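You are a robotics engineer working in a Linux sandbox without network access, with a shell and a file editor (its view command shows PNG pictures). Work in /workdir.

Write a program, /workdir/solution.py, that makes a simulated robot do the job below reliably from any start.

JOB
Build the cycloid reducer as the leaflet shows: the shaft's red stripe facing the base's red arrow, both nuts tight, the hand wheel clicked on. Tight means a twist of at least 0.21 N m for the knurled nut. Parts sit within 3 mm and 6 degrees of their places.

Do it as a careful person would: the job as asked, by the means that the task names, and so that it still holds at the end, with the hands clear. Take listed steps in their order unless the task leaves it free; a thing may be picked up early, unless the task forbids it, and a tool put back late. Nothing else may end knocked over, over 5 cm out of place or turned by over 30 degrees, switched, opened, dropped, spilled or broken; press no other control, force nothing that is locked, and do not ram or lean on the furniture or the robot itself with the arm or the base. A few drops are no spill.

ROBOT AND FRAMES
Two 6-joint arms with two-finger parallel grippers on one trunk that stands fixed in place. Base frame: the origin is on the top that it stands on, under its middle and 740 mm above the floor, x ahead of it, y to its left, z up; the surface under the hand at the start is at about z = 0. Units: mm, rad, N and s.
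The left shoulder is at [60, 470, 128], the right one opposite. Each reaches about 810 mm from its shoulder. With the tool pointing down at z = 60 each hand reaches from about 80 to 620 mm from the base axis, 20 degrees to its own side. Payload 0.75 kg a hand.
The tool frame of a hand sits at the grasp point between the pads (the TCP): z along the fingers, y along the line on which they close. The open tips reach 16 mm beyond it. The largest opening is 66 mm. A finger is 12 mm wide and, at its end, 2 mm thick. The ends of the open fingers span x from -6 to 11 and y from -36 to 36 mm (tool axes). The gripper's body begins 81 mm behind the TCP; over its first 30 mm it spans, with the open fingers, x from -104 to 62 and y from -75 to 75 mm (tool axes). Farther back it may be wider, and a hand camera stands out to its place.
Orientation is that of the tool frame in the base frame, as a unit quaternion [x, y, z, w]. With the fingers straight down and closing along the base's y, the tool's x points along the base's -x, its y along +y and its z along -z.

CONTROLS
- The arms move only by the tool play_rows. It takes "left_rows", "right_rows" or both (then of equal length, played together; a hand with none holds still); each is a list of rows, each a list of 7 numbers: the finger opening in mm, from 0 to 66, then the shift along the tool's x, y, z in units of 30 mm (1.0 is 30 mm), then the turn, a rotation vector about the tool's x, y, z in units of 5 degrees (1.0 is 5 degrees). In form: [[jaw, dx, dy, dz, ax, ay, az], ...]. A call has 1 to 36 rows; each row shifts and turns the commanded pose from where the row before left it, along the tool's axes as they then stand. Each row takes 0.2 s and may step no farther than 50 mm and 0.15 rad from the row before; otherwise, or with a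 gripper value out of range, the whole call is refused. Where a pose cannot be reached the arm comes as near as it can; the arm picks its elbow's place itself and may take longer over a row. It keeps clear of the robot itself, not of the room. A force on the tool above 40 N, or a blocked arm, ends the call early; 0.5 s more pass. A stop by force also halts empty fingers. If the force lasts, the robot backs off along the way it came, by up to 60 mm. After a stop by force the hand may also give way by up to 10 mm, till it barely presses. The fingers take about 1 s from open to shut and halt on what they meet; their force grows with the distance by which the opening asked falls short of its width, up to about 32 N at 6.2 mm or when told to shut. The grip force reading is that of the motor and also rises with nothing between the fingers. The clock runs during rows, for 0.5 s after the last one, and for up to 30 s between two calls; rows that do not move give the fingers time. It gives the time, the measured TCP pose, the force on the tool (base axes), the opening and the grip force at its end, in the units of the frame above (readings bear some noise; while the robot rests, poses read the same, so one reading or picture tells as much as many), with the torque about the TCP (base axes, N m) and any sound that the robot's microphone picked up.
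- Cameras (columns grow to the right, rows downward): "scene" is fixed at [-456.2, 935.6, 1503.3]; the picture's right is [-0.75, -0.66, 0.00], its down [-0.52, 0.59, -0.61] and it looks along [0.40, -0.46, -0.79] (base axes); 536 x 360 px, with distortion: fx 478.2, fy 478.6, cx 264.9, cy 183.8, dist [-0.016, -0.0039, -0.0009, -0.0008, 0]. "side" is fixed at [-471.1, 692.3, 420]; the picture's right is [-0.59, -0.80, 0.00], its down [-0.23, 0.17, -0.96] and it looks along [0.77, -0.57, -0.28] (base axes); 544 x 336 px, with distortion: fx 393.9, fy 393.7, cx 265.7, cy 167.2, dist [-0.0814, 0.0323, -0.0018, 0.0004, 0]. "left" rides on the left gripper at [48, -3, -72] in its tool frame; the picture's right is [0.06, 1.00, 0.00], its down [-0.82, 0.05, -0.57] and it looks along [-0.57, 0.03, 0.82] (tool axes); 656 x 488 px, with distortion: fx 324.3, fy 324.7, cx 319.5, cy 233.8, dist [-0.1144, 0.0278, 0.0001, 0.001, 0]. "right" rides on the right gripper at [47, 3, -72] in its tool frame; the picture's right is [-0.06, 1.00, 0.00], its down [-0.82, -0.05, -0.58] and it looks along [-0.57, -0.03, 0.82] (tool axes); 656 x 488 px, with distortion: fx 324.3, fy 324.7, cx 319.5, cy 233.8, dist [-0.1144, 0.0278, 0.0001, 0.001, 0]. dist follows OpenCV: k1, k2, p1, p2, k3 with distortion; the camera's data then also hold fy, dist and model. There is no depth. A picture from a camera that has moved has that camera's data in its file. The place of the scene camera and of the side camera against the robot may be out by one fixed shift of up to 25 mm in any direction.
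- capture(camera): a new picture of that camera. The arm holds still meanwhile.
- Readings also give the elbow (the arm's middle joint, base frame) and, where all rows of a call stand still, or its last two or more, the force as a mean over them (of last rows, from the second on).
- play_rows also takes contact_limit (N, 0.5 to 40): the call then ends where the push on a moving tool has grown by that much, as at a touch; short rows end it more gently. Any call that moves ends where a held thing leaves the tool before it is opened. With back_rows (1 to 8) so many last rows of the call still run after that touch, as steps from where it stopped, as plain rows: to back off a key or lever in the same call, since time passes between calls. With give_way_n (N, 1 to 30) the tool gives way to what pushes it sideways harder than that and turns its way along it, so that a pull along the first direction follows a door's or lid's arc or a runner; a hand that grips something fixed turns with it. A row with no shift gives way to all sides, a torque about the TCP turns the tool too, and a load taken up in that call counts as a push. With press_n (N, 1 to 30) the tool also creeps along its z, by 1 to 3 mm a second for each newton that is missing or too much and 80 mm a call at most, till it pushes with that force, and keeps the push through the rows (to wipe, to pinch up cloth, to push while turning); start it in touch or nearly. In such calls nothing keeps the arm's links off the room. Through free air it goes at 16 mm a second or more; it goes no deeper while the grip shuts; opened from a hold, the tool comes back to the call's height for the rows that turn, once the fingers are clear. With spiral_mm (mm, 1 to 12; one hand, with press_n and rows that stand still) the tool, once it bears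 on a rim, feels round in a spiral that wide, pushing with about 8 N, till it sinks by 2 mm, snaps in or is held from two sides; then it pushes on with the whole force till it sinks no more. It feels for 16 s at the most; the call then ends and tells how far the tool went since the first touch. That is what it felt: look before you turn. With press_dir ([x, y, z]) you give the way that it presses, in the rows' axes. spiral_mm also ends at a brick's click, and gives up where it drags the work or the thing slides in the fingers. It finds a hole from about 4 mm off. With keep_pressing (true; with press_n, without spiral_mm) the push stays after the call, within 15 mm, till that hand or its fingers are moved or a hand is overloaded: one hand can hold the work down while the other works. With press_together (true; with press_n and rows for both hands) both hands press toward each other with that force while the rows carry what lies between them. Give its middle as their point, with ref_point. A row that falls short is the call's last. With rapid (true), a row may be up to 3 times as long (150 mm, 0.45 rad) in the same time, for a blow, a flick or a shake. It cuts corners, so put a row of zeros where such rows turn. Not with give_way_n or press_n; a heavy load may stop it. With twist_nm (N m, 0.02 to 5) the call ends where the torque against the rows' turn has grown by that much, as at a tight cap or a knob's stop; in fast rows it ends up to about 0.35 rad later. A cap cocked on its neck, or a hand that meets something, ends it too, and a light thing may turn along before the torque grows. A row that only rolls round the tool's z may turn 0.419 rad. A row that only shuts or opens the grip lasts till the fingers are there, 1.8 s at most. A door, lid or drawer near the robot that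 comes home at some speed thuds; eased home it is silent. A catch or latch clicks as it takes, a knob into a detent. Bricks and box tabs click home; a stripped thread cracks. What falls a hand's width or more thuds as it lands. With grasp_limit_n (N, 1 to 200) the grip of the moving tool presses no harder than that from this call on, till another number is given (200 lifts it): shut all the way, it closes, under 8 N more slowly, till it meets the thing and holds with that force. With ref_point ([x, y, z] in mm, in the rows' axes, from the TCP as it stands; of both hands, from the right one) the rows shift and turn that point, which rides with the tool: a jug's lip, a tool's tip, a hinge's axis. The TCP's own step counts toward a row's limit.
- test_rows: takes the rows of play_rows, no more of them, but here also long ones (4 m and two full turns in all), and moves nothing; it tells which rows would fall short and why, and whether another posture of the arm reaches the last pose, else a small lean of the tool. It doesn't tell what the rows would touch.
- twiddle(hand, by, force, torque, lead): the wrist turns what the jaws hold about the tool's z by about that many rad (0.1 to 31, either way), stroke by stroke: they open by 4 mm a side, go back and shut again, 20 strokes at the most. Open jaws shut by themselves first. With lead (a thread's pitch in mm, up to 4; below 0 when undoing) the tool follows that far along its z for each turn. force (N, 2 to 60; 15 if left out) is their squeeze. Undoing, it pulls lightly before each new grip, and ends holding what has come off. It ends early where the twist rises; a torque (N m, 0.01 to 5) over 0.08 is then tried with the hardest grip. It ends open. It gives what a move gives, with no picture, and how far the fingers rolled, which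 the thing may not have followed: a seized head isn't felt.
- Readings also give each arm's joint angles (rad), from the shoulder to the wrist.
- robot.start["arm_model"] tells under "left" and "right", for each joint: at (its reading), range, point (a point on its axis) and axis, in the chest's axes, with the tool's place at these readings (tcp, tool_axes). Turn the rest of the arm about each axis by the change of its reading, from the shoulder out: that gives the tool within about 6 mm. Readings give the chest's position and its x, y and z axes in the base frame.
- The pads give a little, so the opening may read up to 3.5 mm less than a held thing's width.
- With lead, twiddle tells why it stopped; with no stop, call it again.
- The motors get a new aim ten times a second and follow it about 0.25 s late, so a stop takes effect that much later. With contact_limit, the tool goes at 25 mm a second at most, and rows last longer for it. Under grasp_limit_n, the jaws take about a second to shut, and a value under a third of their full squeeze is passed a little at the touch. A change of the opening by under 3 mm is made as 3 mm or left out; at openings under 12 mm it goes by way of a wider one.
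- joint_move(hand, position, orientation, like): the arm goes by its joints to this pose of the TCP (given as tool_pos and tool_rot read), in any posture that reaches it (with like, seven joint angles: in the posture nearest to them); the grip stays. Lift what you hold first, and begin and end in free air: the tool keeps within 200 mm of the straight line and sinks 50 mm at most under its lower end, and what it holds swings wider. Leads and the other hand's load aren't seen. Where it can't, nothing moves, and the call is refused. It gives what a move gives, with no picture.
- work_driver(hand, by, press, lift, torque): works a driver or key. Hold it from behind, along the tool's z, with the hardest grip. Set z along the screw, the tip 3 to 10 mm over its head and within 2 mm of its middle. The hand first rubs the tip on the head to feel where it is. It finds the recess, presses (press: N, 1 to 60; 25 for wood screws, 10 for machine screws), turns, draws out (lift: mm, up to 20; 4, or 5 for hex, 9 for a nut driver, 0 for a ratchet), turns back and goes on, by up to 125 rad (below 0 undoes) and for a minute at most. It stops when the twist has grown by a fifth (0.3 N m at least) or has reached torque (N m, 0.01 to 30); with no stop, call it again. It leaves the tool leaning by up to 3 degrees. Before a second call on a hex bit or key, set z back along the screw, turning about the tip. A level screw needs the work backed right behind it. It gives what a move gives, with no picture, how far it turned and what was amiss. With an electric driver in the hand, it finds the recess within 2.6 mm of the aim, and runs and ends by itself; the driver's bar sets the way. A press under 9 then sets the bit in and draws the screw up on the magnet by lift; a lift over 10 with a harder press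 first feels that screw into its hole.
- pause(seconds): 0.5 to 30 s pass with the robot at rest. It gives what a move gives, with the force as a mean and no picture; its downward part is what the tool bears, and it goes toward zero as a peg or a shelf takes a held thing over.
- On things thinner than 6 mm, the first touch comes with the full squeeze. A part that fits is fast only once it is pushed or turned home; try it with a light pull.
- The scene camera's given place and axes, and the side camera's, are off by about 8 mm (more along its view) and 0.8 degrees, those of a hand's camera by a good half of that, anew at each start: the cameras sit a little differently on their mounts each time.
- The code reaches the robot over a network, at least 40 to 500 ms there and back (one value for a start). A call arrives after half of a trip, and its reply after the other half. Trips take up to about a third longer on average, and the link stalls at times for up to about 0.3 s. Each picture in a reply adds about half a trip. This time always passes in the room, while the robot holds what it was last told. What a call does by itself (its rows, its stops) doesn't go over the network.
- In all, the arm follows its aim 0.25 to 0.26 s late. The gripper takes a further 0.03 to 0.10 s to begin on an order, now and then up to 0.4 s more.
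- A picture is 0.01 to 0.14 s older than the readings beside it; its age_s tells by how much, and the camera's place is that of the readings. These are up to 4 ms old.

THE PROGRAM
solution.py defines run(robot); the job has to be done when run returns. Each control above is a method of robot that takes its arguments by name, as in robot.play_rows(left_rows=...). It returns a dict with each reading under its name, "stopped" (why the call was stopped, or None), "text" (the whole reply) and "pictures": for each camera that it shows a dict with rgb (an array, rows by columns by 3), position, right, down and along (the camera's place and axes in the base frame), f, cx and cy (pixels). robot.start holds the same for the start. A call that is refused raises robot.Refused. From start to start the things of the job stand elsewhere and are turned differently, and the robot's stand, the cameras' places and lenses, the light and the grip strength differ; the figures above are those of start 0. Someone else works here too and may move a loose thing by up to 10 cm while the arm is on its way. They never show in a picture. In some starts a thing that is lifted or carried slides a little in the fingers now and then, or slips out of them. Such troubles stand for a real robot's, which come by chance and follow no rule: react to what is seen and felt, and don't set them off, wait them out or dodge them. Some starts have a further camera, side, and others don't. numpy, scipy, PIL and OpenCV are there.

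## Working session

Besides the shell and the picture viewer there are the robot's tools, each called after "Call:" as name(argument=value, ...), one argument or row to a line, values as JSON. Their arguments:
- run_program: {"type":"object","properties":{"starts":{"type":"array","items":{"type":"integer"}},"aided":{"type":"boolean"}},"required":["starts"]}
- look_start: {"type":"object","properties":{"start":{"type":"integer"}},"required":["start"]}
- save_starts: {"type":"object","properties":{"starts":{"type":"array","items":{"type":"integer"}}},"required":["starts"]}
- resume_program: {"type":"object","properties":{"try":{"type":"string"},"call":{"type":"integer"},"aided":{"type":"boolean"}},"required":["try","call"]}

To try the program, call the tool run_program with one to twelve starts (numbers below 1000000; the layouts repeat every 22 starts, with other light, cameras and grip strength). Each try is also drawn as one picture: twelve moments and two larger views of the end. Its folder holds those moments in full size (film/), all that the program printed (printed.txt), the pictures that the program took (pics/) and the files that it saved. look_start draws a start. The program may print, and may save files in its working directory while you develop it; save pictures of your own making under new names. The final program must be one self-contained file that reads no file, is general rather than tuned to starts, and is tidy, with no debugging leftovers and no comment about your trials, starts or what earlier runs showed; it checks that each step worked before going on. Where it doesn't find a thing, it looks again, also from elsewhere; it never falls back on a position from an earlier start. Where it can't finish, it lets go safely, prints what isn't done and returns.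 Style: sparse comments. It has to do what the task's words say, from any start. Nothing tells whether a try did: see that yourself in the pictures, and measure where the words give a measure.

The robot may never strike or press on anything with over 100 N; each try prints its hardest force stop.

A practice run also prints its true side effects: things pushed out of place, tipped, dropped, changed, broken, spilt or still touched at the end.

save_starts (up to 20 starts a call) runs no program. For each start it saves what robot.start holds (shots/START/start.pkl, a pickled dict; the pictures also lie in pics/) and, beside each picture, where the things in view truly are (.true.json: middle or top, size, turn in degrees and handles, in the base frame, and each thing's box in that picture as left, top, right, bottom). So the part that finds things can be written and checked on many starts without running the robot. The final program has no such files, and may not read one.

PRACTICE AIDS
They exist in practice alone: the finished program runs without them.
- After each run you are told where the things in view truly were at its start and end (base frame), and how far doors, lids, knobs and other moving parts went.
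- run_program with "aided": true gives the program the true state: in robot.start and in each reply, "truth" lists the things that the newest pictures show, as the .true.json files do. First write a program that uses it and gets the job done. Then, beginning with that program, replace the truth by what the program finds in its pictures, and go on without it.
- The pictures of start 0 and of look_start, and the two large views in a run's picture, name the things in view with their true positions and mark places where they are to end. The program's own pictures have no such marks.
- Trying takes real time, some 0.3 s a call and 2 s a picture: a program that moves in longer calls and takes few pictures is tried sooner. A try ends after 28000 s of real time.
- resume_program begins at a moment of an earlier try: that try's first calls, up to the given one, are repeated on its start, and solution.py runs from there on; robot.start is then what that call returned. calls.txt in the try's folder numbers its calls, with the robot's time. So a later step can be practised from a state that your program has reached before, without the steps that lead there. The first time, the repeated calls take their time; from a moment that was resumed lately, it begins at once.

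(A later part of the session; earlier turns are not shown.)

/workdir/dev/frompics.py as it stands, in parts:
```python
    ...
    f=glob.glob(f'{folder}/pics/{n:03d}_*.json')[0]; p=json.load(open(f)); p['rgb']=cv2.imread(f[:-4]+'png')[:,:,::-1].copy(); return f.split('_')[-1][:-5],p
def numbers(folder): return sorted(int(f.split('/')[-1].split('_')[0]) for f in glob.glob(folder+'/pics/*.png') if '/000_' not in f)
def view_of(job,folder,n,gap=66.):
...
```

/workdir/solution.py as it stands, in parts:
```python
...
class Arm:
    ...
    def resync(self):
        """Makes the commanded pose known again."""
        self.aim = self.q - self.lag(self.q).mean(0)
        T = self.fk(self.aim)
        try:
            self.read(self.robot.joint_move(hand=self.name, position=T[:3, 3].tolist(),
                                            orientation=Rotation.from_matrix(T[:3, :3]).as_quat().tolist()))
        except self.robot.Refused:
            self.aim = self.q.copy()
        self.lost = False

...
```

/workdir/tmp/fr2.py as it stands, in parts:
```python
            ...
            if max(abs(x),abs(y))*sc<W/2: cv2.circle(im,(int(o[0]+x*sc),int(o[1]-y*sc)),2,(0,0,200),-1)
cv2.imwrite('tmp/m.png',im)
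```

Call:
run_program(
  starts=[222,223,224,225,226,227,228,229,230,231,232,233],
)

```text
start 222: the program ran to its end; ended at 1157 s after 501 calls; force stops 0; side effects: none; picture: runs/037_start222/film.png
truly, at the start (base frame, mm): reducer base middle [292.0, -16.0, 44.0], turned -80.0 degrees; ball bearing middle [57.0, -116.0, 9.0], turned 142.0 degrees; cam shaft middle [422.0, 157.0, 44.0], turned -94.0 degrees; brass roller middle [147.0, 112.0, 9.0], turned 55.0 degrees; brass roller middle [331.0, -509.0, 9.0], turned 89.0 degrees; brass roller middle [425.0, -106.0, 9.0], turned 46.0 degrees; brass roller middle [21.0, -312.0, 9.0], turned -33.0 degrees; brass roller middle [186.0, 167.0, 9.0], turned 68.0 degrees; brass roller middle [166.0, -81.0, 9.0], turned -162.0 degrees; brass roller middle [117.0, -212.0, 9.0], turned -115.0 degrees; brass roller middle [434.0, -266.0, 9.0], turned 133.0 degrees; cam bush middle [91.0, 66.0, 12.0], turned 124.0 degrees; lobed disc middle [268.0, 337.0, 12.0], turned -100.0 degrees; spacer tube middle [135.0, -136.0, 24.0], turned 104.0 degrees; spacer tube middle [486.0, 373.0, 24.0], turned 127.0 degrees; bridge bar middle [335.0, -260.0, 17.0], turned -91.0 degrees
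truly, at the end (base frame, mm): reducer base middle [292.0, -16.0, 44.0], turned -80.0 degrees; ball bearing middle [298.0, -15.0, 23.0], turned 119.0 degrees; cam shaft middle [295.0, -15.0, 60.0], turned -80.0 degrees; brass roller middle [289.0, 35.0, 41.0], turned 71.0 degrees; brass roller middle [347.0, -5.0, 41.0], turned 149.0 degrees; brass roller middle [339.0, -43.0, 41.0], turned 17.0 degrees; brass roller middle [269.0, -56.0, 41.0], turned -74.0 degrees; brass roller middle [326.0, 27.0, 41.0], turned 39.0 degrees; brass roller middle [256.0, 14.0, 41.0], turned -139.0 degrees; brass roller middle [307.0, -64.0, 41.0], turned -121.0 degrees; brass roller middle [248.0, -24.0, 41.0], turned 131.0 degrees; lobed disc middle [293.0, -17.0, 47.0], turned 125.0 degrees; spacer tube middle [312.0, -93.0, 38.0], turned 94.0 degrees; spacer tube middle [284.0, 64.0, 38.0], turned 78.0 degrees; bridge bar middle [297.0, -14.0, 67.0], turned -80.0 degrees; flanged guide middle [298.0, -14.0, 73.0], turned -68.0 degrees
A nut is tightened to 0.41 N m.
A nut is tightened to 0.36 N m.
The reducer is built: nuts tight, wheel clicked on.

start 223: the program ran to its end; ended at 1364 s after 620 calls; force stops 0; side effects: none; picture: runs/037_start223/film.png
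truly, at the start (base frame, mm): reducer base middle [253.0, 27.0, 44.0], turned 18.0 degrees; ball bearing middle [80.0, 316.0, 9.0], turned -43.0 degrees; cam shaft middle [135.0, 174.0, 44.0], turned -113.0 degrees; brass roller middle [356.0, -322.0, 9.0], turned -82.0 degrees; brass roller middle [105.0, -207.0, 9.0], turned 35.0 degrees; brass roller middle [51.0, -256.0, 9.0], turned 22.0 degrees; brass roller middle [190.0, -444.0, 9.0], turned -139.0 degrees; brass roller middle [223.0, -379.0, 9.0], turned -170.0 degrees; brass roller middle [193.0, -114.0, 9.0], turned -90.0 degrees; brass roller middle [228.0, -254.0, 9.0], turned 145.0 degrees; brass roller middle [343.0, -142.0, 9.0], turned 100.0 degrees; cam bush middle [-9.0, 90.0, 12.0], turned -46.0 degrees; lobed disc middle [390.0, 254.0, 12.0], turned -100.0 degrees; spacer tube middle [107.0, -108.0, 24.0], turned -27.0 degrees; spacer tube middle [290.0, 309.0, 24.0], turned 54.0 degrees; bridge bar middle [290.0, -210.0, 17.0], turned -90.0 degrees
truly, at the end (base frame, mm): reducer base middle [253.0, 27.0, 44.0], turned 18.0 degrees; ball bearing middle [251.0, 33.0, 23.0], turned -63.0 degrees; cam shaft middle [252.0, 31.0, 60.0], turned 17.0 degrees; brass roller middle [296.0, 10.0, 41.0], turned -86.0 degrees; brass roller middle [228.0, -12.0, 41.0], turned 27.0 degrees; brass roller middle [203.0, 17.0, 41.0], turned -14.0 degrees; brass roller middle [273.0, 78.0, 41.0], turned 82.0 degrees; brass roller middle [267.0, -15.0, 41.0], turned -125.0 degrees; brass roller middle [235.0, 81.0, 41.0], turned -92.0 degrees; brass roller middle [299.0, 49.0, 41.0], turned -50.0 degrees; brass roller middle [206.0, 56.0, 41.0], turned 159.0 degrees; lobed disc middle [253.0, 30.0,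 47.0], turned 171.0 degrees; spacer tube middle [175.0, 8.0, 38.0], turned -47.0 degrees; spacer tube middle [327.0, 58.0, 38.0], turned 11.0 degrees; bridge bar middle [251.0, 33.0, 67.0], turned 18.0 degrees; flanged guide middle [251.0, 34.0, 73.0], turned 60.0 degrees
Trying again: the left arm was stopped on its way: stopped in row 14 (left hand): the held thing left the tool; the commanded pose is now the measured one.
Trying again: the right arm was stopped on its way: stopped in row 8 (right hand): the held thing left the tool; the commanded pose is now the measured one.
A nut is tightened to 0.39 N m.
A nut is tightened to 0.37 N m.
The reducer is built: nuts tight, wheel clicked on.

start 224: the program ran to its end; ended at 1415 s after 567 calls; force stops 0; side effects: none; picture: runs/037_start224/film.png
truly, at the start (base frame, mm): reducer base middle [250.0, -145.0, 44.0], turned 180.0 degrees; ball bearing middle [398.0, -46.0, 9.0], turned -139.0 degrees; cam shaft middle [440.0, 145.0, 44.0], turned 169.0 degrees; brass roller middle [394.0, -231.0, 9.0], turned -164.0 degrees; brass roller middle [498.0, -435.0, 9.0], turned 6.0 degrees; brass roller middle [104.0, -169.0, 9.0], turned 52.0 degrees; brass roller middle [230.0, -303.0, 9.0], turned -168.0 degrees; brass roller middle [342.0, -13.0, 9.0], turned -75.0 degrees; brass roller middle [175.0, -363.0, 9.0], turned -118.0 degrees; brass roller middle [112.0, -229.0, 9.0], turned -77.0 degrees; brass roller middle [267.0, -350.0, 9.0], turned 29.0 degrees; cam bush middle [393.0, -100.0, 12.0], turned -12.0 degrees; lobed disc middle [39.0, 231.0, 12.0], turned 74.0 degrees; spacer tube middle [284.0, 261.0, 24.0], turned 7.0 degrees; spacer tube middle [274.0, 103.0,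 24.0], turned 134.0 degrees; bridge bar middle [340.0, -360.0, 17.0], turned -90.0 degrees
truly, at the end (base frame, mm): reducer base middle [250.0, -145.0, 44.0], turned 179.0 degrees; ball bearing middle [250.0, -151.0, 23.0], turned -121.0 degrees; cam shaft middle [250.0, -148.0, 60.0], turned -178.0 degrees; brass roller middle [214.0, -186.0, 41.0], turned -136.0 degrees; brass roller middle [284.0, -187.0, 41.0], turned 16.0 degrees; brass roller middle [299.0, -151.0, 41.0], turned -30.0 degrees; brass roller middle [250.0, -101.0, 41.0], turned -151.0 degrees; brass roller middle [249.0, -201.0, 41.0], turned -81.0 degrees; brass roller middle [214.0, -115.0, 41.0], turned -99.0 degrees; brass roller middle [285.0, -116.0, 41.0], turned -107.0 degrees; brass roller middle [200.0, -150.0, 41.0], turned 14.0 degrees; cam bush middle [250.0, -148.0, 47.0], turned 3.0 degrees; lobed disc middle [251.0, -148.0, 47.0], turned -76.0 degrees; spacer tube middle [330.0, -152.0, 38.0], turned -2.0 degrees; spacer tube middle [170.0, -150.0, 38.0], turned 128.0 degrees; bridge bar middle [249.0, -152.0, 67.0], turned 179.0 degrees
Trying again: the bearing is not where it was.
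Trying again: the right arm was stopped on its way: stopped in row 4 (right hand): the held thing left the tool; the commanded pose is now the measured one.
A nut is tightened to 0.36 N m.
A nut is tightened to 0.38 N m.
The reducer is built: nuts tight, wheel clicked on.

start 225: the program ran to its end; ended at 1109 s after 488 calls; force stops 0; side effects: none; picture: runs/037_start225/film.png
truly, at the start (base frame, mm): reducer base middle [232.0, -76.0, 44.0], turned 95.0 degrees; ball bearing middle [62.0, 299.0, 9.0], turned -86.0 degrees; cam shaft middle [372.0, 168.0, 44.0], turned -73.0 degrees; brass roller middle [390.0, -224.0, 9.0], turned 174.0 degrees; brass roller middle [281.0, 124.0, 9.0], turned 165.0 degrees; brass roller middle [192.0, -223.0, 9.0], turned -65.0 degrees; brass roller middle [273.0, -383.0, 9.0], turned 149.0 degrees; brass roller middle [419.0, -110.0, 9.0], turned 83.0 degrees; brass roller middle [154.0, -326.0, 9.0], turned -67.0 degrees; brass roller middle [187.0, -415.0, 9.0], turned 51.0 degrees; brass roller middle [273.0, -279.0, 9.0], turned -158.0 degrees; cam bush middle [254.0, 65.0, 12.0], turned -178.0 degrees; lobed disc middle [80.0, 174.0, 12.0], turned -156.0 degrees; spacer tube middle [398.0, -75.0, 24.0], turned -4.0 degrees; spacer tube middle [448.0, 413.0, 24.0], turned -180.0 degrees; bridge bar middle [340.0, -310.0, 17.0], turned -90.0 degrees
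truly, at the end (base frame, mm): reducer base middle [232.0, -76.0, 44.0], turned 95.0 degrees; ball bearing middle [225.0, -76.0, 23.0], turned 155.0 degrees; cam shaft middle [228.0, -76.0, 60.0], turned 96.0 degrees; brass roller middle [276.0, -72.0, 41.0], turned -167.0 degrees; brass roller middle [230.0, -126.0, 41.0], turned -57.0 degrees; brass roller middle [176.0, -81.0, 41.0], turned 174.0 degrees; brass roller middle [187.0, -44.0, 41.0], turned 72.0 degrees; brass roller middle [193.0, -114.0, 41.0], turned -90.0 degrees; brass roller middle [264.0, -109.0, 41.0], turned 146.0 degrees; brass roller middle [258.0, -38.0, 41.0], turned -141.0 degrees; cam bush middle [228.0, -76.0, 47.0], turned -38.0 degrees; lobed disc middle [228.0, -77.0, 47.0], turned -163.0 degrees; spacer tube middle [233.0, -156.0, 38.0], turned 11.0 degrees; spacer tube middle [219.0, 4.0, 38.0], turned 120.0 degrees; bridge bar middle [225.0, -77.0, 67.0], turned -85.0 degrees; flanged guide middle [225.0, -77.0, 73.0], turned -74.0 degrees
A nut is tightened to 0.37 N m.
A nut is tightened to 0.36 N m.
The reducer is built: nuts tight, wheel clicked on.

start 226: the program ran to its end; ended at 1212 s after 566 calls; force stops 0; side effects: none; picture: runs/037_start226/film.png
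truly, at the start (base frame, mm): reducer base middle [280.0, -76.0, 44.0], turned 112.0 degrees; ball bearing middle [127.0, 241.0, 9.0], turned -26.0 degrees; cam shaft middle [91.0, -43.0, 44.0], turned -166.0 degrees; brass roller middle [423.0, -415.0, 9.0], turned -155.0 degrees; brass roller middle [110.0, -203.0, 9.0], turned 122.0 degrees; brass roller middle [190.0, -440.0, 9.0], turned -40.0 degrees; brass roller middle [295.0, -581.0, 9.0], turned 166.0 degrees; brass roller middle [453.0, -186.0, 9.0], turned 63.0 degrees; brass roller middle [286.0, -221.0, 9.0], turned -88.0 degrees; brass roller middle [487.0, -159.0, 9.0], turned -95.0 degrees; brass roller middle [236.0, -252.0, 9.0], turned 156.0 degrees; cam bush middle [470.0, -107.0, 12.0], turned 74.0 degrees; lobed disc middle [149.0, 131.0, 12.0], turned -179.0 degrees; spacer tube middle [399.0, 176.0, 24.0], turned -115.0 degrees; spacer tube middle [201.0, 217.0, 24.0], turned 166.0 degrees; bridge bar middle [340.0, -360.0, 17.0], turned -90.0 degrees
truly, at the end (base frame, mm): reducer base middle [280.0, -76.0, 44.0], turned 111.0 degrees; ball bearing middle [274.0, -78.0, 23.0], turned -18.0 degrees; cam shaft middle [277.0, -77.0, 60.0], turned 112.0 degrees; brass roller middle [320.0, -99.0, 41.0], turned -149.0 degrees; brass roller middle [254.0, -125.0, 41.0], turned 105.0 degrees; brass roller middle [228.0, -59.0, 41.0], turned 21.0 degrees; brass roller middle [256.0, -32.0, 41.0], turned -63.0 degrees; brass roller middle [321.0, -60.0, 41.0], turned 89.0 degrees; brass roller middle [292.0, -125.0, 41.0], turned -48.0 degrees; brass roller middle [227.0, -97.0, 41.0], turned -83.0 degrees; brass roller middle [294.0, -32.0, 41.0], turned 172.0 degrees; cam bush middle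 [277.0, -77.0, 47.0], turned 90.0 degrees; lobed disc middle [277.0, -78.0, 47.0], turned 162.0 degrees; spacer tube middle [245.0, -4.0, 38.0], turned -140.0 degrees; spacer tube middle [303.0, -153.0, 38.0], turned 102.0 degrees; bridge bar middle [274.0, -78.0, 67.0], turned -69.0 degrees
A nut is tightened to 0.37 N m.
A nut is tightened to 0.36 N m.
The reducer is built: nuts tight, wheel clicked on.

start 227: the program ran to its end; ended at 1174 s after 556 calls; force stops 0; side effects: none; picture: runs/037_start227/film.png
truly, at the start (base frame, mm): reducer base middle [276.0, -126.0, 44.0], turned -80.0 degrees; ball bearing middle [196.0, 97.0, 9.0], turned 173.0 degrees; cam shaft middle [444.0, 141.0, 44.0], turned 139.0 degrees; brass roller middle [87.0, -140.0, 9.0], turned 137.0 degrees; brass roller middle [278.0, 17.0, 9.0], turned -72.0 degrees; brass roller middle [423.0, -325.0, 9.0], turned 150.0 degrees; brass roller middle [411.0, -382.0, 9.0], turned -12.0 degrees; brass roller middle [272.0, -290.0, 9.0], turned -97.0 degrees; brass roller middle [142.0, -186.0, 9.0], turned 143.0 degrees; brass roller middle [181.0, -516.0, 9.0], turned 73.0 degrees; brass roller middle [319.0, -517.0, 9.0], turned -112.0 degrees; cam bush middle [112.0, 121.0, 12.0], turned 141.0 degrees; lobed disc middle [371.0, 331.0, 12.0], turned 77.0 degrees; spacer tube middle [440.0, -118.0, 24.0], turned 133.0 degrees; spacer tube middle [197.0, 202.0, 24.0], turned -17.0 degrees; bridge bar middle [340.0, -360.0, 17.0], turned -90.0 degrees
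truly, at the end (base frame, mm): reducer base middle [275.0, -126.0, 44.0], turned -80.0 degrees; ball bearing middle [282.0, -125.0, 23.0], turned 157.0 degrees; cam shaft middle [279.0, -125.0, 60.0], turned -79.0 degrees; brass roller middle [310.0, -84.0, 41.0], turned 107.0 degrees; brass roller middle [240.0, -96.0, 41.0], turned -11.0 degrees; brass roller middle [253.0, -166.0, 41.0], turned -180.0 degrees; brass roller middle [232.0, -134.0, 41.0], turned 19.0 degrees; brass roller middle [290.0, -174.0, 41.0], turned -66.0 degrees; brass roller middle [272.0, -75.0, 41.0], turned 161.0 degrees; brass roller middle [323.0, -154.0, 41.0], turned 118.0 degrees; brass roller middle [331.0, -116.0, 41.0], turned -56.0 degrees; cam bush middle [279.0, -126.0, 47.0], turned 109.0 degrees; lobed disc middle [279.0, -124.0, 47.0], turned 22.0 degrees; spacer tube middle [296.0, -203.0, 38.0], turned 143.0 degrees; spacer tube middle [267.0, -47.0, 38.0], turned -26.0 degrees; bridge bar middle [282.0, -125.0, 67.0], turned -80.0 degrees
A nut is tightened to 0.38 N m.
A nut is tightened to 0.40 N m.
The reducer is built: nuts tight, wheel clicked on.

start 228: the program ran to its end; ended at 1296 s after 532 calls; force stops 1, the hardest at 40 N; side effects: none; picture: runs/037_start228/film.png
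truly, at the start (base frame, mm): reducer base middle [179.0, 25.0, 44.0], turned -90.0 degrees; ball bearing middle [346.0, 49.0, 9.0], turned -28.0 degrees; cam shaft middle [360.0, 118.0, 44.0], turned 70.0 degrees; brass roller middle [64.0, -77.0, 9.0], turned -128.0 degrees; brass roller middle [132.0, -207.0, 9.0], turned -129.0 degrees; brass roller middle [324.0, -13.0, 9.0], turned -60.0 degrees; brass roller middle [407.0, -141.0, 9.0], turned 12.0 degrees; brass roller middle [123.0, -250.0, 9.0], turned -80.0 degrees; brass roller middle [186.0, -269.0, 9.0], turned -120.0 degrees; brass roller middle [362.0, -291.0, 9.0], turned 86.0 degrees; brass roller middle [233.0, -156.0, 9.0], turned -92.0 degrees; cam bush middle [129.0, 259.0, 12.0], turned 57.0 degrees; lobed disc middle [237.0, 369.0, 12.0], turned 9.0 degrees; spacer tube middle [190.0, 166.0, 24.0], turned -60.0 degrees; spacer tube middle [-44.0, 144.0, 24.0], turned 135.0 degrees; bridge bar middle [290.0, -210.0, 17.0], turned -90.0 degrees
truly, at the end (base frame, mm): reducer base middle [180.0, 25.0, 44.0], turned -90.0 degrees; ball bearing middle [186.0, 25.0, 23.0], turned -44.0 degrees; cam shaft middle [183.0, 25.0, 60.0], turned -92.0 degrees; brass roller middle [221.0, 61.0, 41.0], turned -105.0 degrees; brass roller middle [135.0, 25.0, 41.0], turned -73.0 degrees; brass roller middle [185.0, 75.0, 41.0], turned -74.0 degrees; brass roller middle [221.0, -11.0, 41.0], turned 67.0 degrees; brass roller middle [150.0, 60.0, 41.0], turned -69.0 degrees; brass roller middle [236.0, 25.0, 41.0], turned -129.0 degrees; brass roller middle [150.0, -11.0, 41.0], turned 134.0 degrees; brass roller middle [186.0, -25.0, 41.0], turned -76.0 degrees; cam bush middle [183.0, 25.0, 47.0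], turned 57.0 degrees; lobed disc middle [184.0, 26.0, 47.0], turned -40.0 degrees; spacer tube middle [185.0, 105.0, 38.0], turned -59.0 degrees; spacer tube middle [186.0, -55.0, 38.0], turned 175.0 degrees; bridge bar middle [186.0, 25.0, 67.0], turned -90.0 degrees
Trying again: the roller is not where it was.
A nut is tightened to 0.39 N m.
A nut is tightened to 0.38 N m.
The reducer is built: nuts tight, wheel clicked on.

start 229: the program ran to its end; ended at 1106 s after 498 calls; force stops 1, the hardest at 40 N; side effects: none; picture: runs/037_start229/film.png
truly, at the start (base frame, mm): reducer base middle [270.0, 97.0, 44.0], turned -94.0 degrees; ball bearing middle [68.0, 320.0, 9.0], turned -166.0 degrees; cam shaft middle [300.0, 312.0, 44.0], turned -71.0 degrees; brass roller middle [167.0, 174.0, 9.0], turned 4.0 degrees; brass roller middle [259.0, -104.0, 9.0], turned 144.0 degrees; brass roller middle [103.0, -1.0, 9.0], turned 149.0 degrees; brass roller middle [426.0, 52.0, 9.0], turned 162.0 degrees; brass roller middle [80.0, -354.0, 9.0], turned -173.0 degrees; brass roller middle [68.0, -139.0, 9.0], turned 172.0 degrees; brass roller middle [153.0, -260.0, 9.0], turned 77.0 degrees; brass roller middle [132.0, -208.0, 9.0], turned -108.0 degrees; cam bush middle [152.0, -69.0, 12.0], turned 166.0 degrees; lobed disc middle [410.0, 446.0, 12.0], turned -179.0 degrees; spacer tube middle [123.0, 235.0, 24.0], turned 49.0 degrees; spacer tube middle [205.0, 342.0, 24.0], turned -156.0 degrees; bridge bar middle [340.0, -160.0, 17.0], turned -90.0 degrees
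truly, at the end (base frame, mm): reducer base middle [270.0, 96.0, 44.0], turned -94.0 degrees; cam shaft middle [273.0, 96.0, 60.0], turned -94.0 degrees; brass roller middle [243.0, 134.0, 41.0], turned 16.0 degrees; brass roller middle [239.0, 63.0, 41.0], turned 148.0 degrees; brass roller middle [280.0, 146.0, 41.0], turned 130.0 degrees; brass roller middle [326.0, 93.0, 41.0], turned 21.0 degrees; brass roller middle [314.0, 129.0, 41.0], turned 143.0 degrees; brass roller middle [273.0, 46.0, 41.0], turned -3.0 degrees; brass roller middle [226.0, 100.0, 41.0], turned -122.0 degrees; cam bush middle [273.0, 96.0, 47.0], turned -178.0 degrees; lobed disc middle [272.0, 95.0, 47.0], turned 111.0 degrees; spacer tube middle [271.0, 16.0, 38.0], turned 61.0 degrees; spacer tube middle [282.0, 176.0, 38.0], turned -163.0 degrees; bridge bar middle [276.0, 96.0, 67.0], turned -94.0 degrees; flanged guide middle [276.0, 96.0, 73.0], turned 145.0 degrees; knurled nut middle [282.0, 176.0, 80.0], turned -42.0 degrees
Trying again: the roller is not where it was.
A nut is tightened to 0.38 N m.
A nut is tightened to 0.38 N m.
The reducer is built: nuts tight, wheel clicked on.

start 230: the program ran to its end; ended at 1086 s after 492 calls; force stops 0; side effects: none; picture: runs/037_start230/film.png
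truly, at the start (base frame, mm): reducer base middle [290.0, 86.0, 44.0], turned -80.0 degrees; ball bearing middle [156.0, 300.0, 9.0], turned 122.0 degrees; cam shaft middle [267.0, 283.0, 44.0], turned 2.0 degrees; brass roller middle [434.0, 78.0, 9.0], turned 101.0 degrees; brass roller middle [141.0, -268.0, 9.0], turned 112.0 degrees; brass roller middle [67.0, 26.0, 9.0], turned 131.0 degrees; brass roller middle [287.0, -371.0, 9.0], turned -46.0 degrees; brass roller middle [133.0, 91.0, 9.0], turned 39.0 degrees; brass roller middle [74.0, -260.0, 9.0], turned -144.0 degrees; brass roller middle [173.0, 39.0, 9.0], turned -103.0 degrees; brass roller middle [423.0, -94.0, 9.0], turned 149.0 degrees; cam bush middle [292.0, 451.0, 12.0], turned -22.0 degrees; lobed disc middle [517.0, 288.0, 12.0], turned -42.0 degrees; spacer tube middle [68.0, 327.0, 24.0], turned 171.0 degrees; spacer tube middle [297.0, 510.0, 24.0], turned -126.0 degrees; bridge bar middle [340.0, -160.0, 17.0], turned -90.0 degrees
truly, at the end (base frame, mm): reducer base middle [290.0, 86.0, 44.0], turned -80.0 degrees; ball bearing middle [296.0, 87.0, 23.0], turned 121.0 degrees; cam shaft middle [293.0, 86.0, 60.0], turned -82.0 degrees; brass roller middle [287.0, 136.0, 41.0], turned 90.0 degrees; brass roller middle [305.0, 37.0, 41.0], turned 128.0 degrees; brass roller middle [345.0, 95.0, 41.0], turned 77.0 degrees; brass roller middle [337.0, 58.0, 41.0], turned -153.0 degrees; brass roller middle [255.0, 116.0, 41.0], turned 52.0 degrees; brass roller middle [247.0, 78.0, 41.0], turned -169.0 degrees; brass roller middle [325.0, 128.0, 41.0], turned -118.0 degrees; brass roller middle [267.0, 46.0, 41.0], turned 175.0 degrees; cam bush middle [294.0, 86.0, 47.0],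 turned -81.0 degrees; lobed disc middle [295.0, 86.0, 47.0], turned -80.0 degrees; spacer tube middle [309.0, 8.0, 38.0], turned 101.0 degrees; spacer tube middle [282.0, 166.0, 38.0], turned 165.0 degrees; bridge bar middle [296.0, 87.0, 67.0], turned 100.0 degrees
A nut is tightened to 0.38 N m.
A nut is tightened to 0.43 N m.
The reducer is built: nuts tight, wheel clicked on.

start 231: the program ran to its end; ended at 1171 s after 549 calls; force stops 0; side effects: none; picture: runs/037_start231/film.png
truly, at the start (base frame, mm): reducer base middle [303.0, 91.0, 44.0], turned -77.0 degrees; ball bearing middle [253.0, 326.0, 9.0], turned -39.0 degrees; cam shaft middle [375.0, 335.0, 44.0], turned -175.0 degrees; brass roller middle [162.0, 46.0, 9.0], turned 107.0 degrees; brass roller middle [448.0, 39.0, 9.0], turned 93.0 degrees; brass roller middle [71.0, -245.0, 9.0], turned 21.0 degrees; brass roller middle [285.0, -278.0, 9.0], turned 73.0 degrees; brass roller middle [187.0, -175.0, 9.0], turned 59.0 degrees; brass roller middle [24.0, -101.0, 9.0], turned 126.0 degrees; brass roller middle [435.0, 6.0, 9.0], turned 119.0 degrees; brass roller middle [232.0, -240.0, 9.0], turned -95.0 degrees; cam bush middle [449.0, 99.0, 12.0], turned -135.0 degrees; lobed disc middle [521.0, 317.0, 12.0], turned -126.0 degrees; spacer tube middle [174.0, 161.0, 24.0], turned 168.0 degrees; spacer tube middle [294.0, 455.0, 24.0], turned 41.0 degrees; bridge bar middle [340.0, -160.0, 17.0], turned -90.0 degrees
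truly, at the end (base frame, mm): reducer base middle [303.0, 91.0, 44.0], turned -77.0 degrees; ball bearing middle [309.0, 93.0, 23.0], turned -67.0 degrees; cam shaft middle [306.0, 92.0, 60.0], turned -77.0 degrees; brass roller middle [357.0, 104.0, 41.0], turned 145.0 degrees; brass roller middle [266.0, 119.0, 41.0], turned 110.0 degrees; brass roller middle [260.0, 81.0, 41.0], turned 13.0 degrees; brass roller middle [320.0, 44.0, 41.0], turned -96.0 degrees; brass roller middle [351.0, 66.0, 41.0], turned 57.0 degrees; brass roller middle [297.0, 141.0, 41.0], turned 107.0 degrees; brass roller middle [335.0, 135.0, 41.0], turned 103.0 degrees; brass roller middle [282.0, 50.0, 41.0], turned -77.0 degrees; cam bush middle [306.0, 92.0, 47.0], turned -132.0 degrees; lobed disc middle [306.0, 90.0, 47.0], turned -178.0 degrees; spacer tube middle [291.0, 171.0, 38.0], turned -168.0 degrees; spacer tube middle [327.0, 15.0, 38.0], turned 106.0 degrees; bridge bar middle [309.0, 93.0, 67.0], turned 103.0 degrees
Trying again: the roller is not where it was.
A nut is tightened to 0.37 N m.
Trying again: the fingers were stopped on their way to the nut.
A nut is tightened to 0.36 N m.
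The reducer is built: nuts tight, wheel clicked on.

start 232: the program ran to its end; ended at 1272 s after 506 calls; force stops 0; side effects: none; picture: runs/037_start232/film.png
truly, at the start (base frame, mm): reducer base middle [249.0, -6.0, 44.0], turned -86.0 degrees; ball bearing middle [121.0, -53.0, 9.0], turned 20.0 degrees; cam shaft middle [377.0, 94.0, 44.0], turned -85.0 degrees; brass roller middle [31.0, -65.0, 9.0], turned -84.0 degrees; brass roller middle [289.0, -415.0, 9.0], turned 66.0 degrees; brass roller middle [278.0, -359.0, 9.0], turned -126.0 degrees; brass roller middle [358.0, -45.0, 9.0], turned -84.0 degrees; brass roller middle [436.0, -242.0, 9.0], turned -30.0 degrees; brass roller middle [385.0, 6.0, 9.0], turned -30.0 degrees; brass roller middle [149.0, -172.0, 9.0], turned -62.0 degrees; brass roller middle [-13.0, -93.0, 9.0], turned 53.0 degrees; cam bush middle [177.0, 313.0, 12.0], turned -31.0 degrees; lobed disc middle [270.0, 288.0, 12.0], turned -171.0 degrees; spacer tube middle [94.0, 71.0, 24.0], turned 83.0 degrees; spacer tube middle [220.0, 366.0, 24.0], turned -15.0 degrees; bridge bar middle [340.0, -260.0, 17.0], turned -90.0 degrees
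truly, at the end (base frame, mm): reducer base middle [249.0, -6.0, 44.0], turned -86.0 degrees; ball bearing middle [255.0, -6.0, 23.0], turned 37.0 degrees; cam shaft middle [252.0, -7.0, 60.0], turned -86.0 degrees; brass roller middle [221.0, -44.0, 41.0], turned 24.0 degrees; brass roller middle [292.0, -39.0, 41.0], turned 145.0 degrees; brass roller middle [204.0, -9.0, 41.0], turned -116.0 degrees; brass roller middle [305.0, -3.0, 41.0], turned -86.0 degrees; brass roller middle [288.0, 31.0, 41.0], turned -42.0 degrees; brass roller middle [217.0, 28.0, 41.0], turned -47.0 degrees; brass roller middle [252.0, 44.0, 41.0], turned 27.0 degrees; cam bush middle [252.0, -7.0, 47.0], turned -40.0 degrees; lobed disc middle [252.0, -8.0, 47.0], turned 171.0 degrees; spacer tube middle [260.0, -86.0, 38.0], turned 51.0 degrees; spacer tube middle [250.0, 74.0, 38.0], turned -52.0 degrees; bridge bar middle [255.0, -6.0, 67.0], turned -87.0 degrees; flanged guide middle [255.0, -7.0, 73.0], turned 127.0 degrees
A nut is tightened to 0.35 N m.
A nut is tightened to 0.37 N m.
The reducer is built: nuts tight, wheel clicked on.

start 233: the program ran to its end; ended at 1045 s after 517 calls; force stops 0; side effects: none; picture: runs/037_start233/film.png
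truly, at the start (base frame, mm): reducer base middle [272.0, 94.0, 44.0], turned -97.0 degrees; ball bearing middle [270.0, 265.0, 9.0], turned 21.0 degrees; cam shaft middle [55.0, 212.0, 44.0], turned 0.0 degrees; brass roller middle [138.0, 173.0, 9.0], turned 131.0 degrees; brass roller middle [286.0, -265.0, 9.0], turned 86.0 degrees; brass roller middle [311.0, -300.0, 9.0], turned 80.0 degrees; brass roller middle [402.0, -128.0, 9.0], turned 72.0 degrees; brass roller middle [434.0, -94.0, 9.0], turned 108.0 degrees; brass roller middle [192.0, -45.0, 9.0], turned 166.0 degrees; brass roller middle [149.0, -142.0, 9.0], turned 36.0 degrees; brass roller middle [277.0, -39.0, 9.0], turned -71.0 degrees; cam bush middle [154.0, 282.0, 12.0], turned 62.0 degrees; lobed disc middle [283.0, 376.0, 12.0], turned -171.0 degrees; spacer tube middle [337.0, 468.0, 24.0], turned -153.0 degrees; spacer tube middle [429.0, 351.0, 24.0], turned 56.0 degrees; bridge bar middle [340.0, -160.0, 17.0], turned -90.0 degrees
truly, at the end (base frame, mm): reducer base middle [271.0, 95.0, 44.0], turned -97.0 degrees; ball bearing middle [277.0, 94.0, 23.0], turned 10.0 degrees; cam shaft middle [274.0, 95.0, 60.0], turned -96.0 degrees; brass roller middle [282.0, 144.0, 41.0], turned 126.0 degrees; brass roller middle [237.0, 63.0, 41.0], turned 115.0 degrees; brass roller middle [227.0, 100.0, 41.0], turned -88.0 degrees; brass roller middle [308.0, 55.0, 41.0], turned 94.0 degrees; brass roller middle [271.0, 44.0, 41.0], turned 132.0 degrees; brass roller middle [246.0, 134.0, 41.0], turned -175.0 degrees; brass roller middle [316.0, 125.0, 41.0], turned 74.0 degrees; brass roller middle [327.0, 88.0, 41.0], turned 1.0 degrees; cam bush middle [274.0, 95.0, 47.0], turned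 67.0 degrees; lobed disc middle [274.0, 93.0, 47.0], turned 160.0 degrees; spacer tube middle [286.0, 174.0, 38.0], turned 155.0 degrees; spacer tube middle [267.0, 14.0, 38.0], turned 10.0 degrees; bridge bar middle [277.0, 94.0, 67.0], turned -97.0 degrees
Trying again: the roller is not where it was.
A nut is tightened to 0.37 N m.
A nut is tightened to 0.39 N m.
The reducer is built: nuts tight, wheel clicked on.
```

```bash
cd /workdir; python - <<'E'
import cv2,numpy as np,glob
ims=[];ims2=[]
for s in range(222,234):
    im=cv2.imread(sorted(glob.glob(f'runs/037_start{s}/film/*.png'))[-1])
    hsv=cv2.cvtColor(im,cv2.COLOR_BGR2HSV).astype(int)
    m=(hsv[...,0]>45)&(hsv[...,0]<75)&(hsv[...,1]>110)&(hsv[...,2]>40)
    n,lab,st,c=cv2.connectedComponentsWithStats(m.astype(np.uint8)); 
    x,y=c[1+st[1:,4].argmax()] if n>1 else (im.shape[1]/2,im.shape[0]/2)
    k=im.shape[1]/536; w,h=int(80*k),int(60*k)
    cr=cv2.getRectSubPix(im,(2*w,2*h),(x,y+15*k)); cr=cv2.resize(cr,(480,360),interpolation=cv2.INTER_CUBIC)
    cv2.putText(cr,str(s),(5,20),0,0.7,(0,255,255),2); ims.append(cr)
    P=[f for f in sorted(glob.glob(f'runs/037_start{s}/pics/*.png')) if '/000_' not in f]
    def red(f):
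        h=cv2.cvtColor(cv2.imread(f),cv2.COLOR_BGR2HSV).astype(int)
        return (((h[...,0]<8)|(h[...,0]>172))&(h[...,1]>140)).sum()-3*((h[...,0]>45)&(h[...,0]<75)&(h[...,1]>110)&(h[...,2]>40)).sum()
    f=max(P[-8:],key=red); im=cv2.resize(cv2.imread(f),(480,357),interpolation=cv2.INTER_AREA); cv2.putText(im,f'{s} {f.split("/")[-1]}',(5,20),0,0.7,(0,255,255),2); ims2.append(im)
cv2.imwrite('tmp/m.png',np.vstack([np.hstack(ims[i:i+4]) for i in range(0,12,4)]))
cv2.imwrite('tmp/m2.png',np.vstack([np.hstack(ims2[i:i+4]) for i in range(0,12,4)]))
for s in (223,224):
    F=f'runs/037_start{s}'; L=[l.split() for l in open(F+'/calls.txt')]
    pics=[f for f in sorted(glob.glob(F+'/pics/*.png')) if '/000_' not in f]; k=-1
    print(s,[pics[sum(x[3]=='capture' for x in L[:i])-1].split('/')[-1][:5] for i,l in enumerate(L) if l[3]=='joint_move' and i>5 and L[i-1][3]!='capture'])
E
cmp solution.py runs/037_start222/solution.py && echo same; grep -n -i "open(\|pickle\|note(\|truth\|start [0-9]" solution.py
```

```text
223 ['298_l', '321_l', '408_r', '554_r']
224 ['279_l', '342_l', '350_r', '381_l', '594_l']
same
```

View /workdir/tmp/m.png

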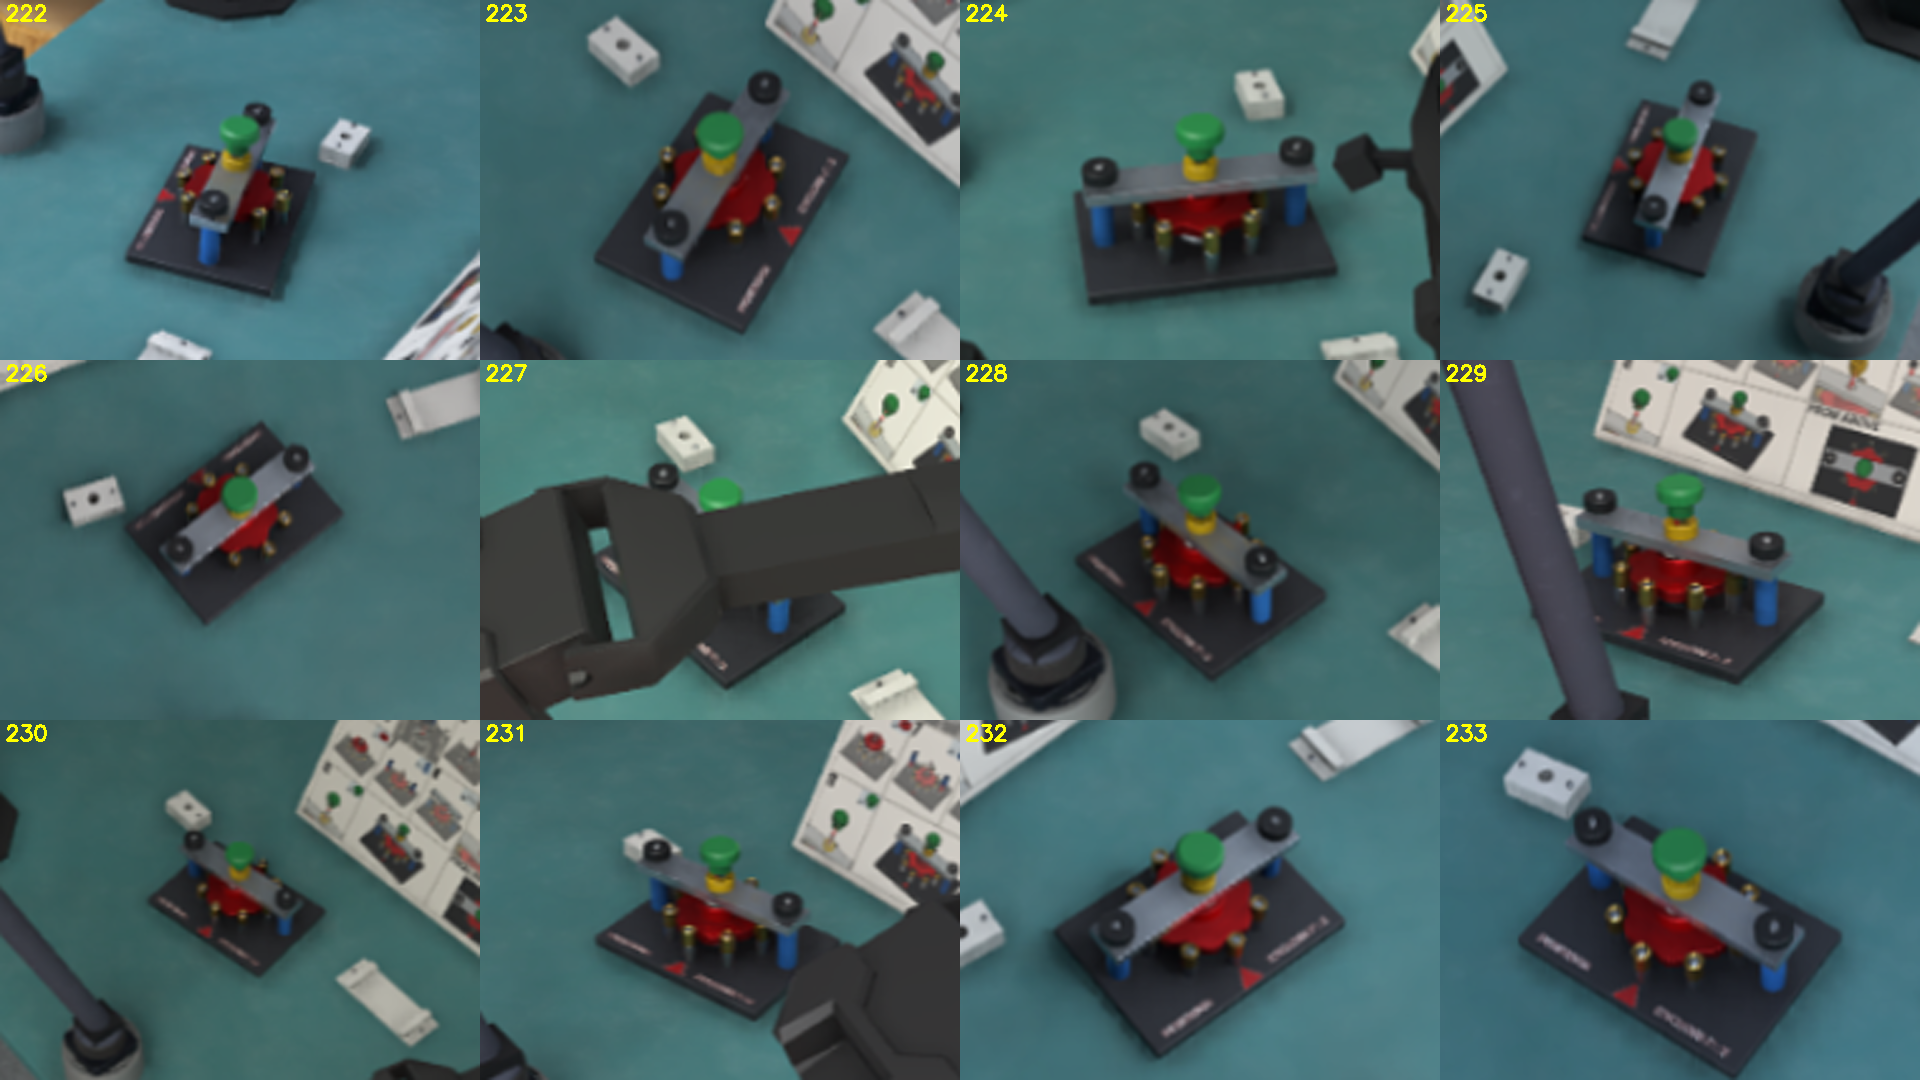

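View /workdir/tmp/m2.png

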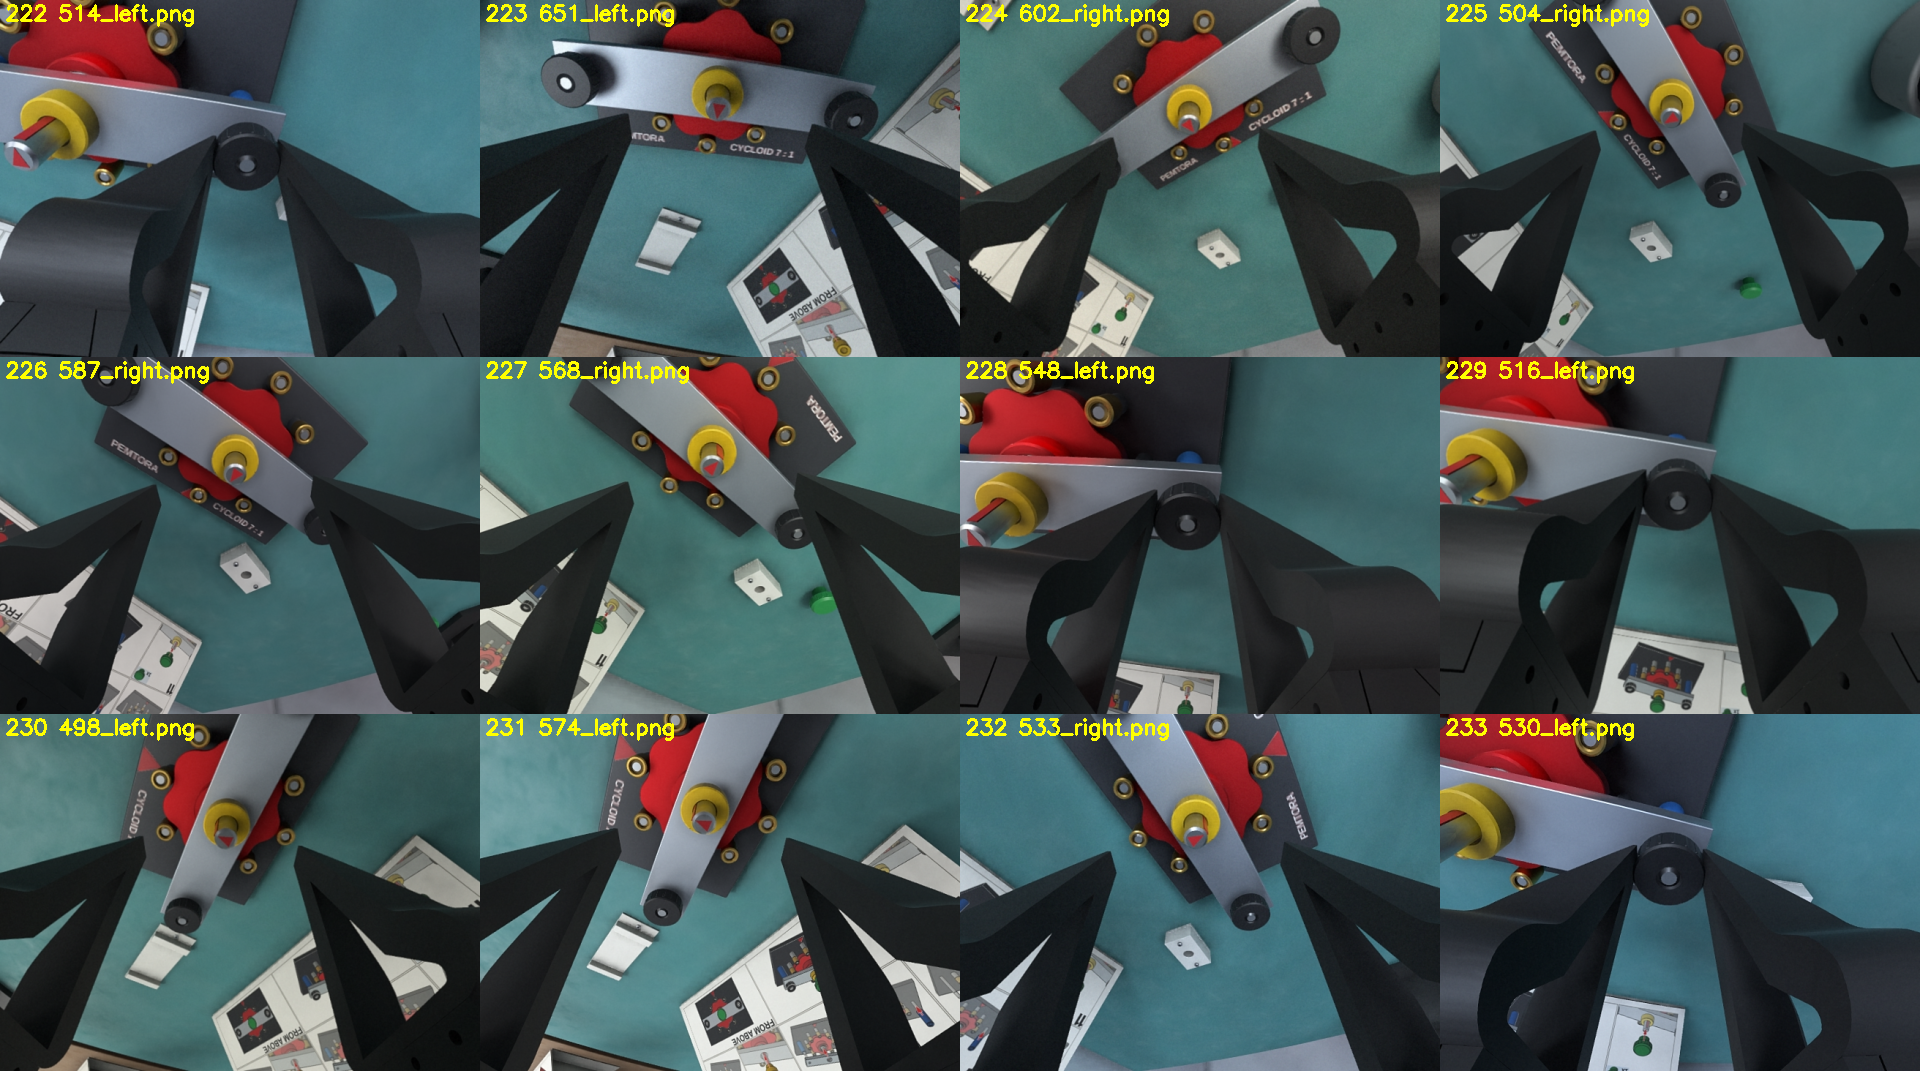

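```bash
cd /workdir && cmp solution.py runs/037_start222/solution.py && echo identical && python3 -m py_compile solution.py && echo compiles && wc -l solution.py && grep -nE "open\(|pickle|np\.load|imread|imwrite|truth" solution.py | head; ls runs | grep '^037'
```

```text
identical
compiles
2078 solution.py
037_start222
037_start223
037_start224
037_start225
037_start226
037_start227
037_start228
037_start229
037_start230
037_start231
037_start232
037_start233
```

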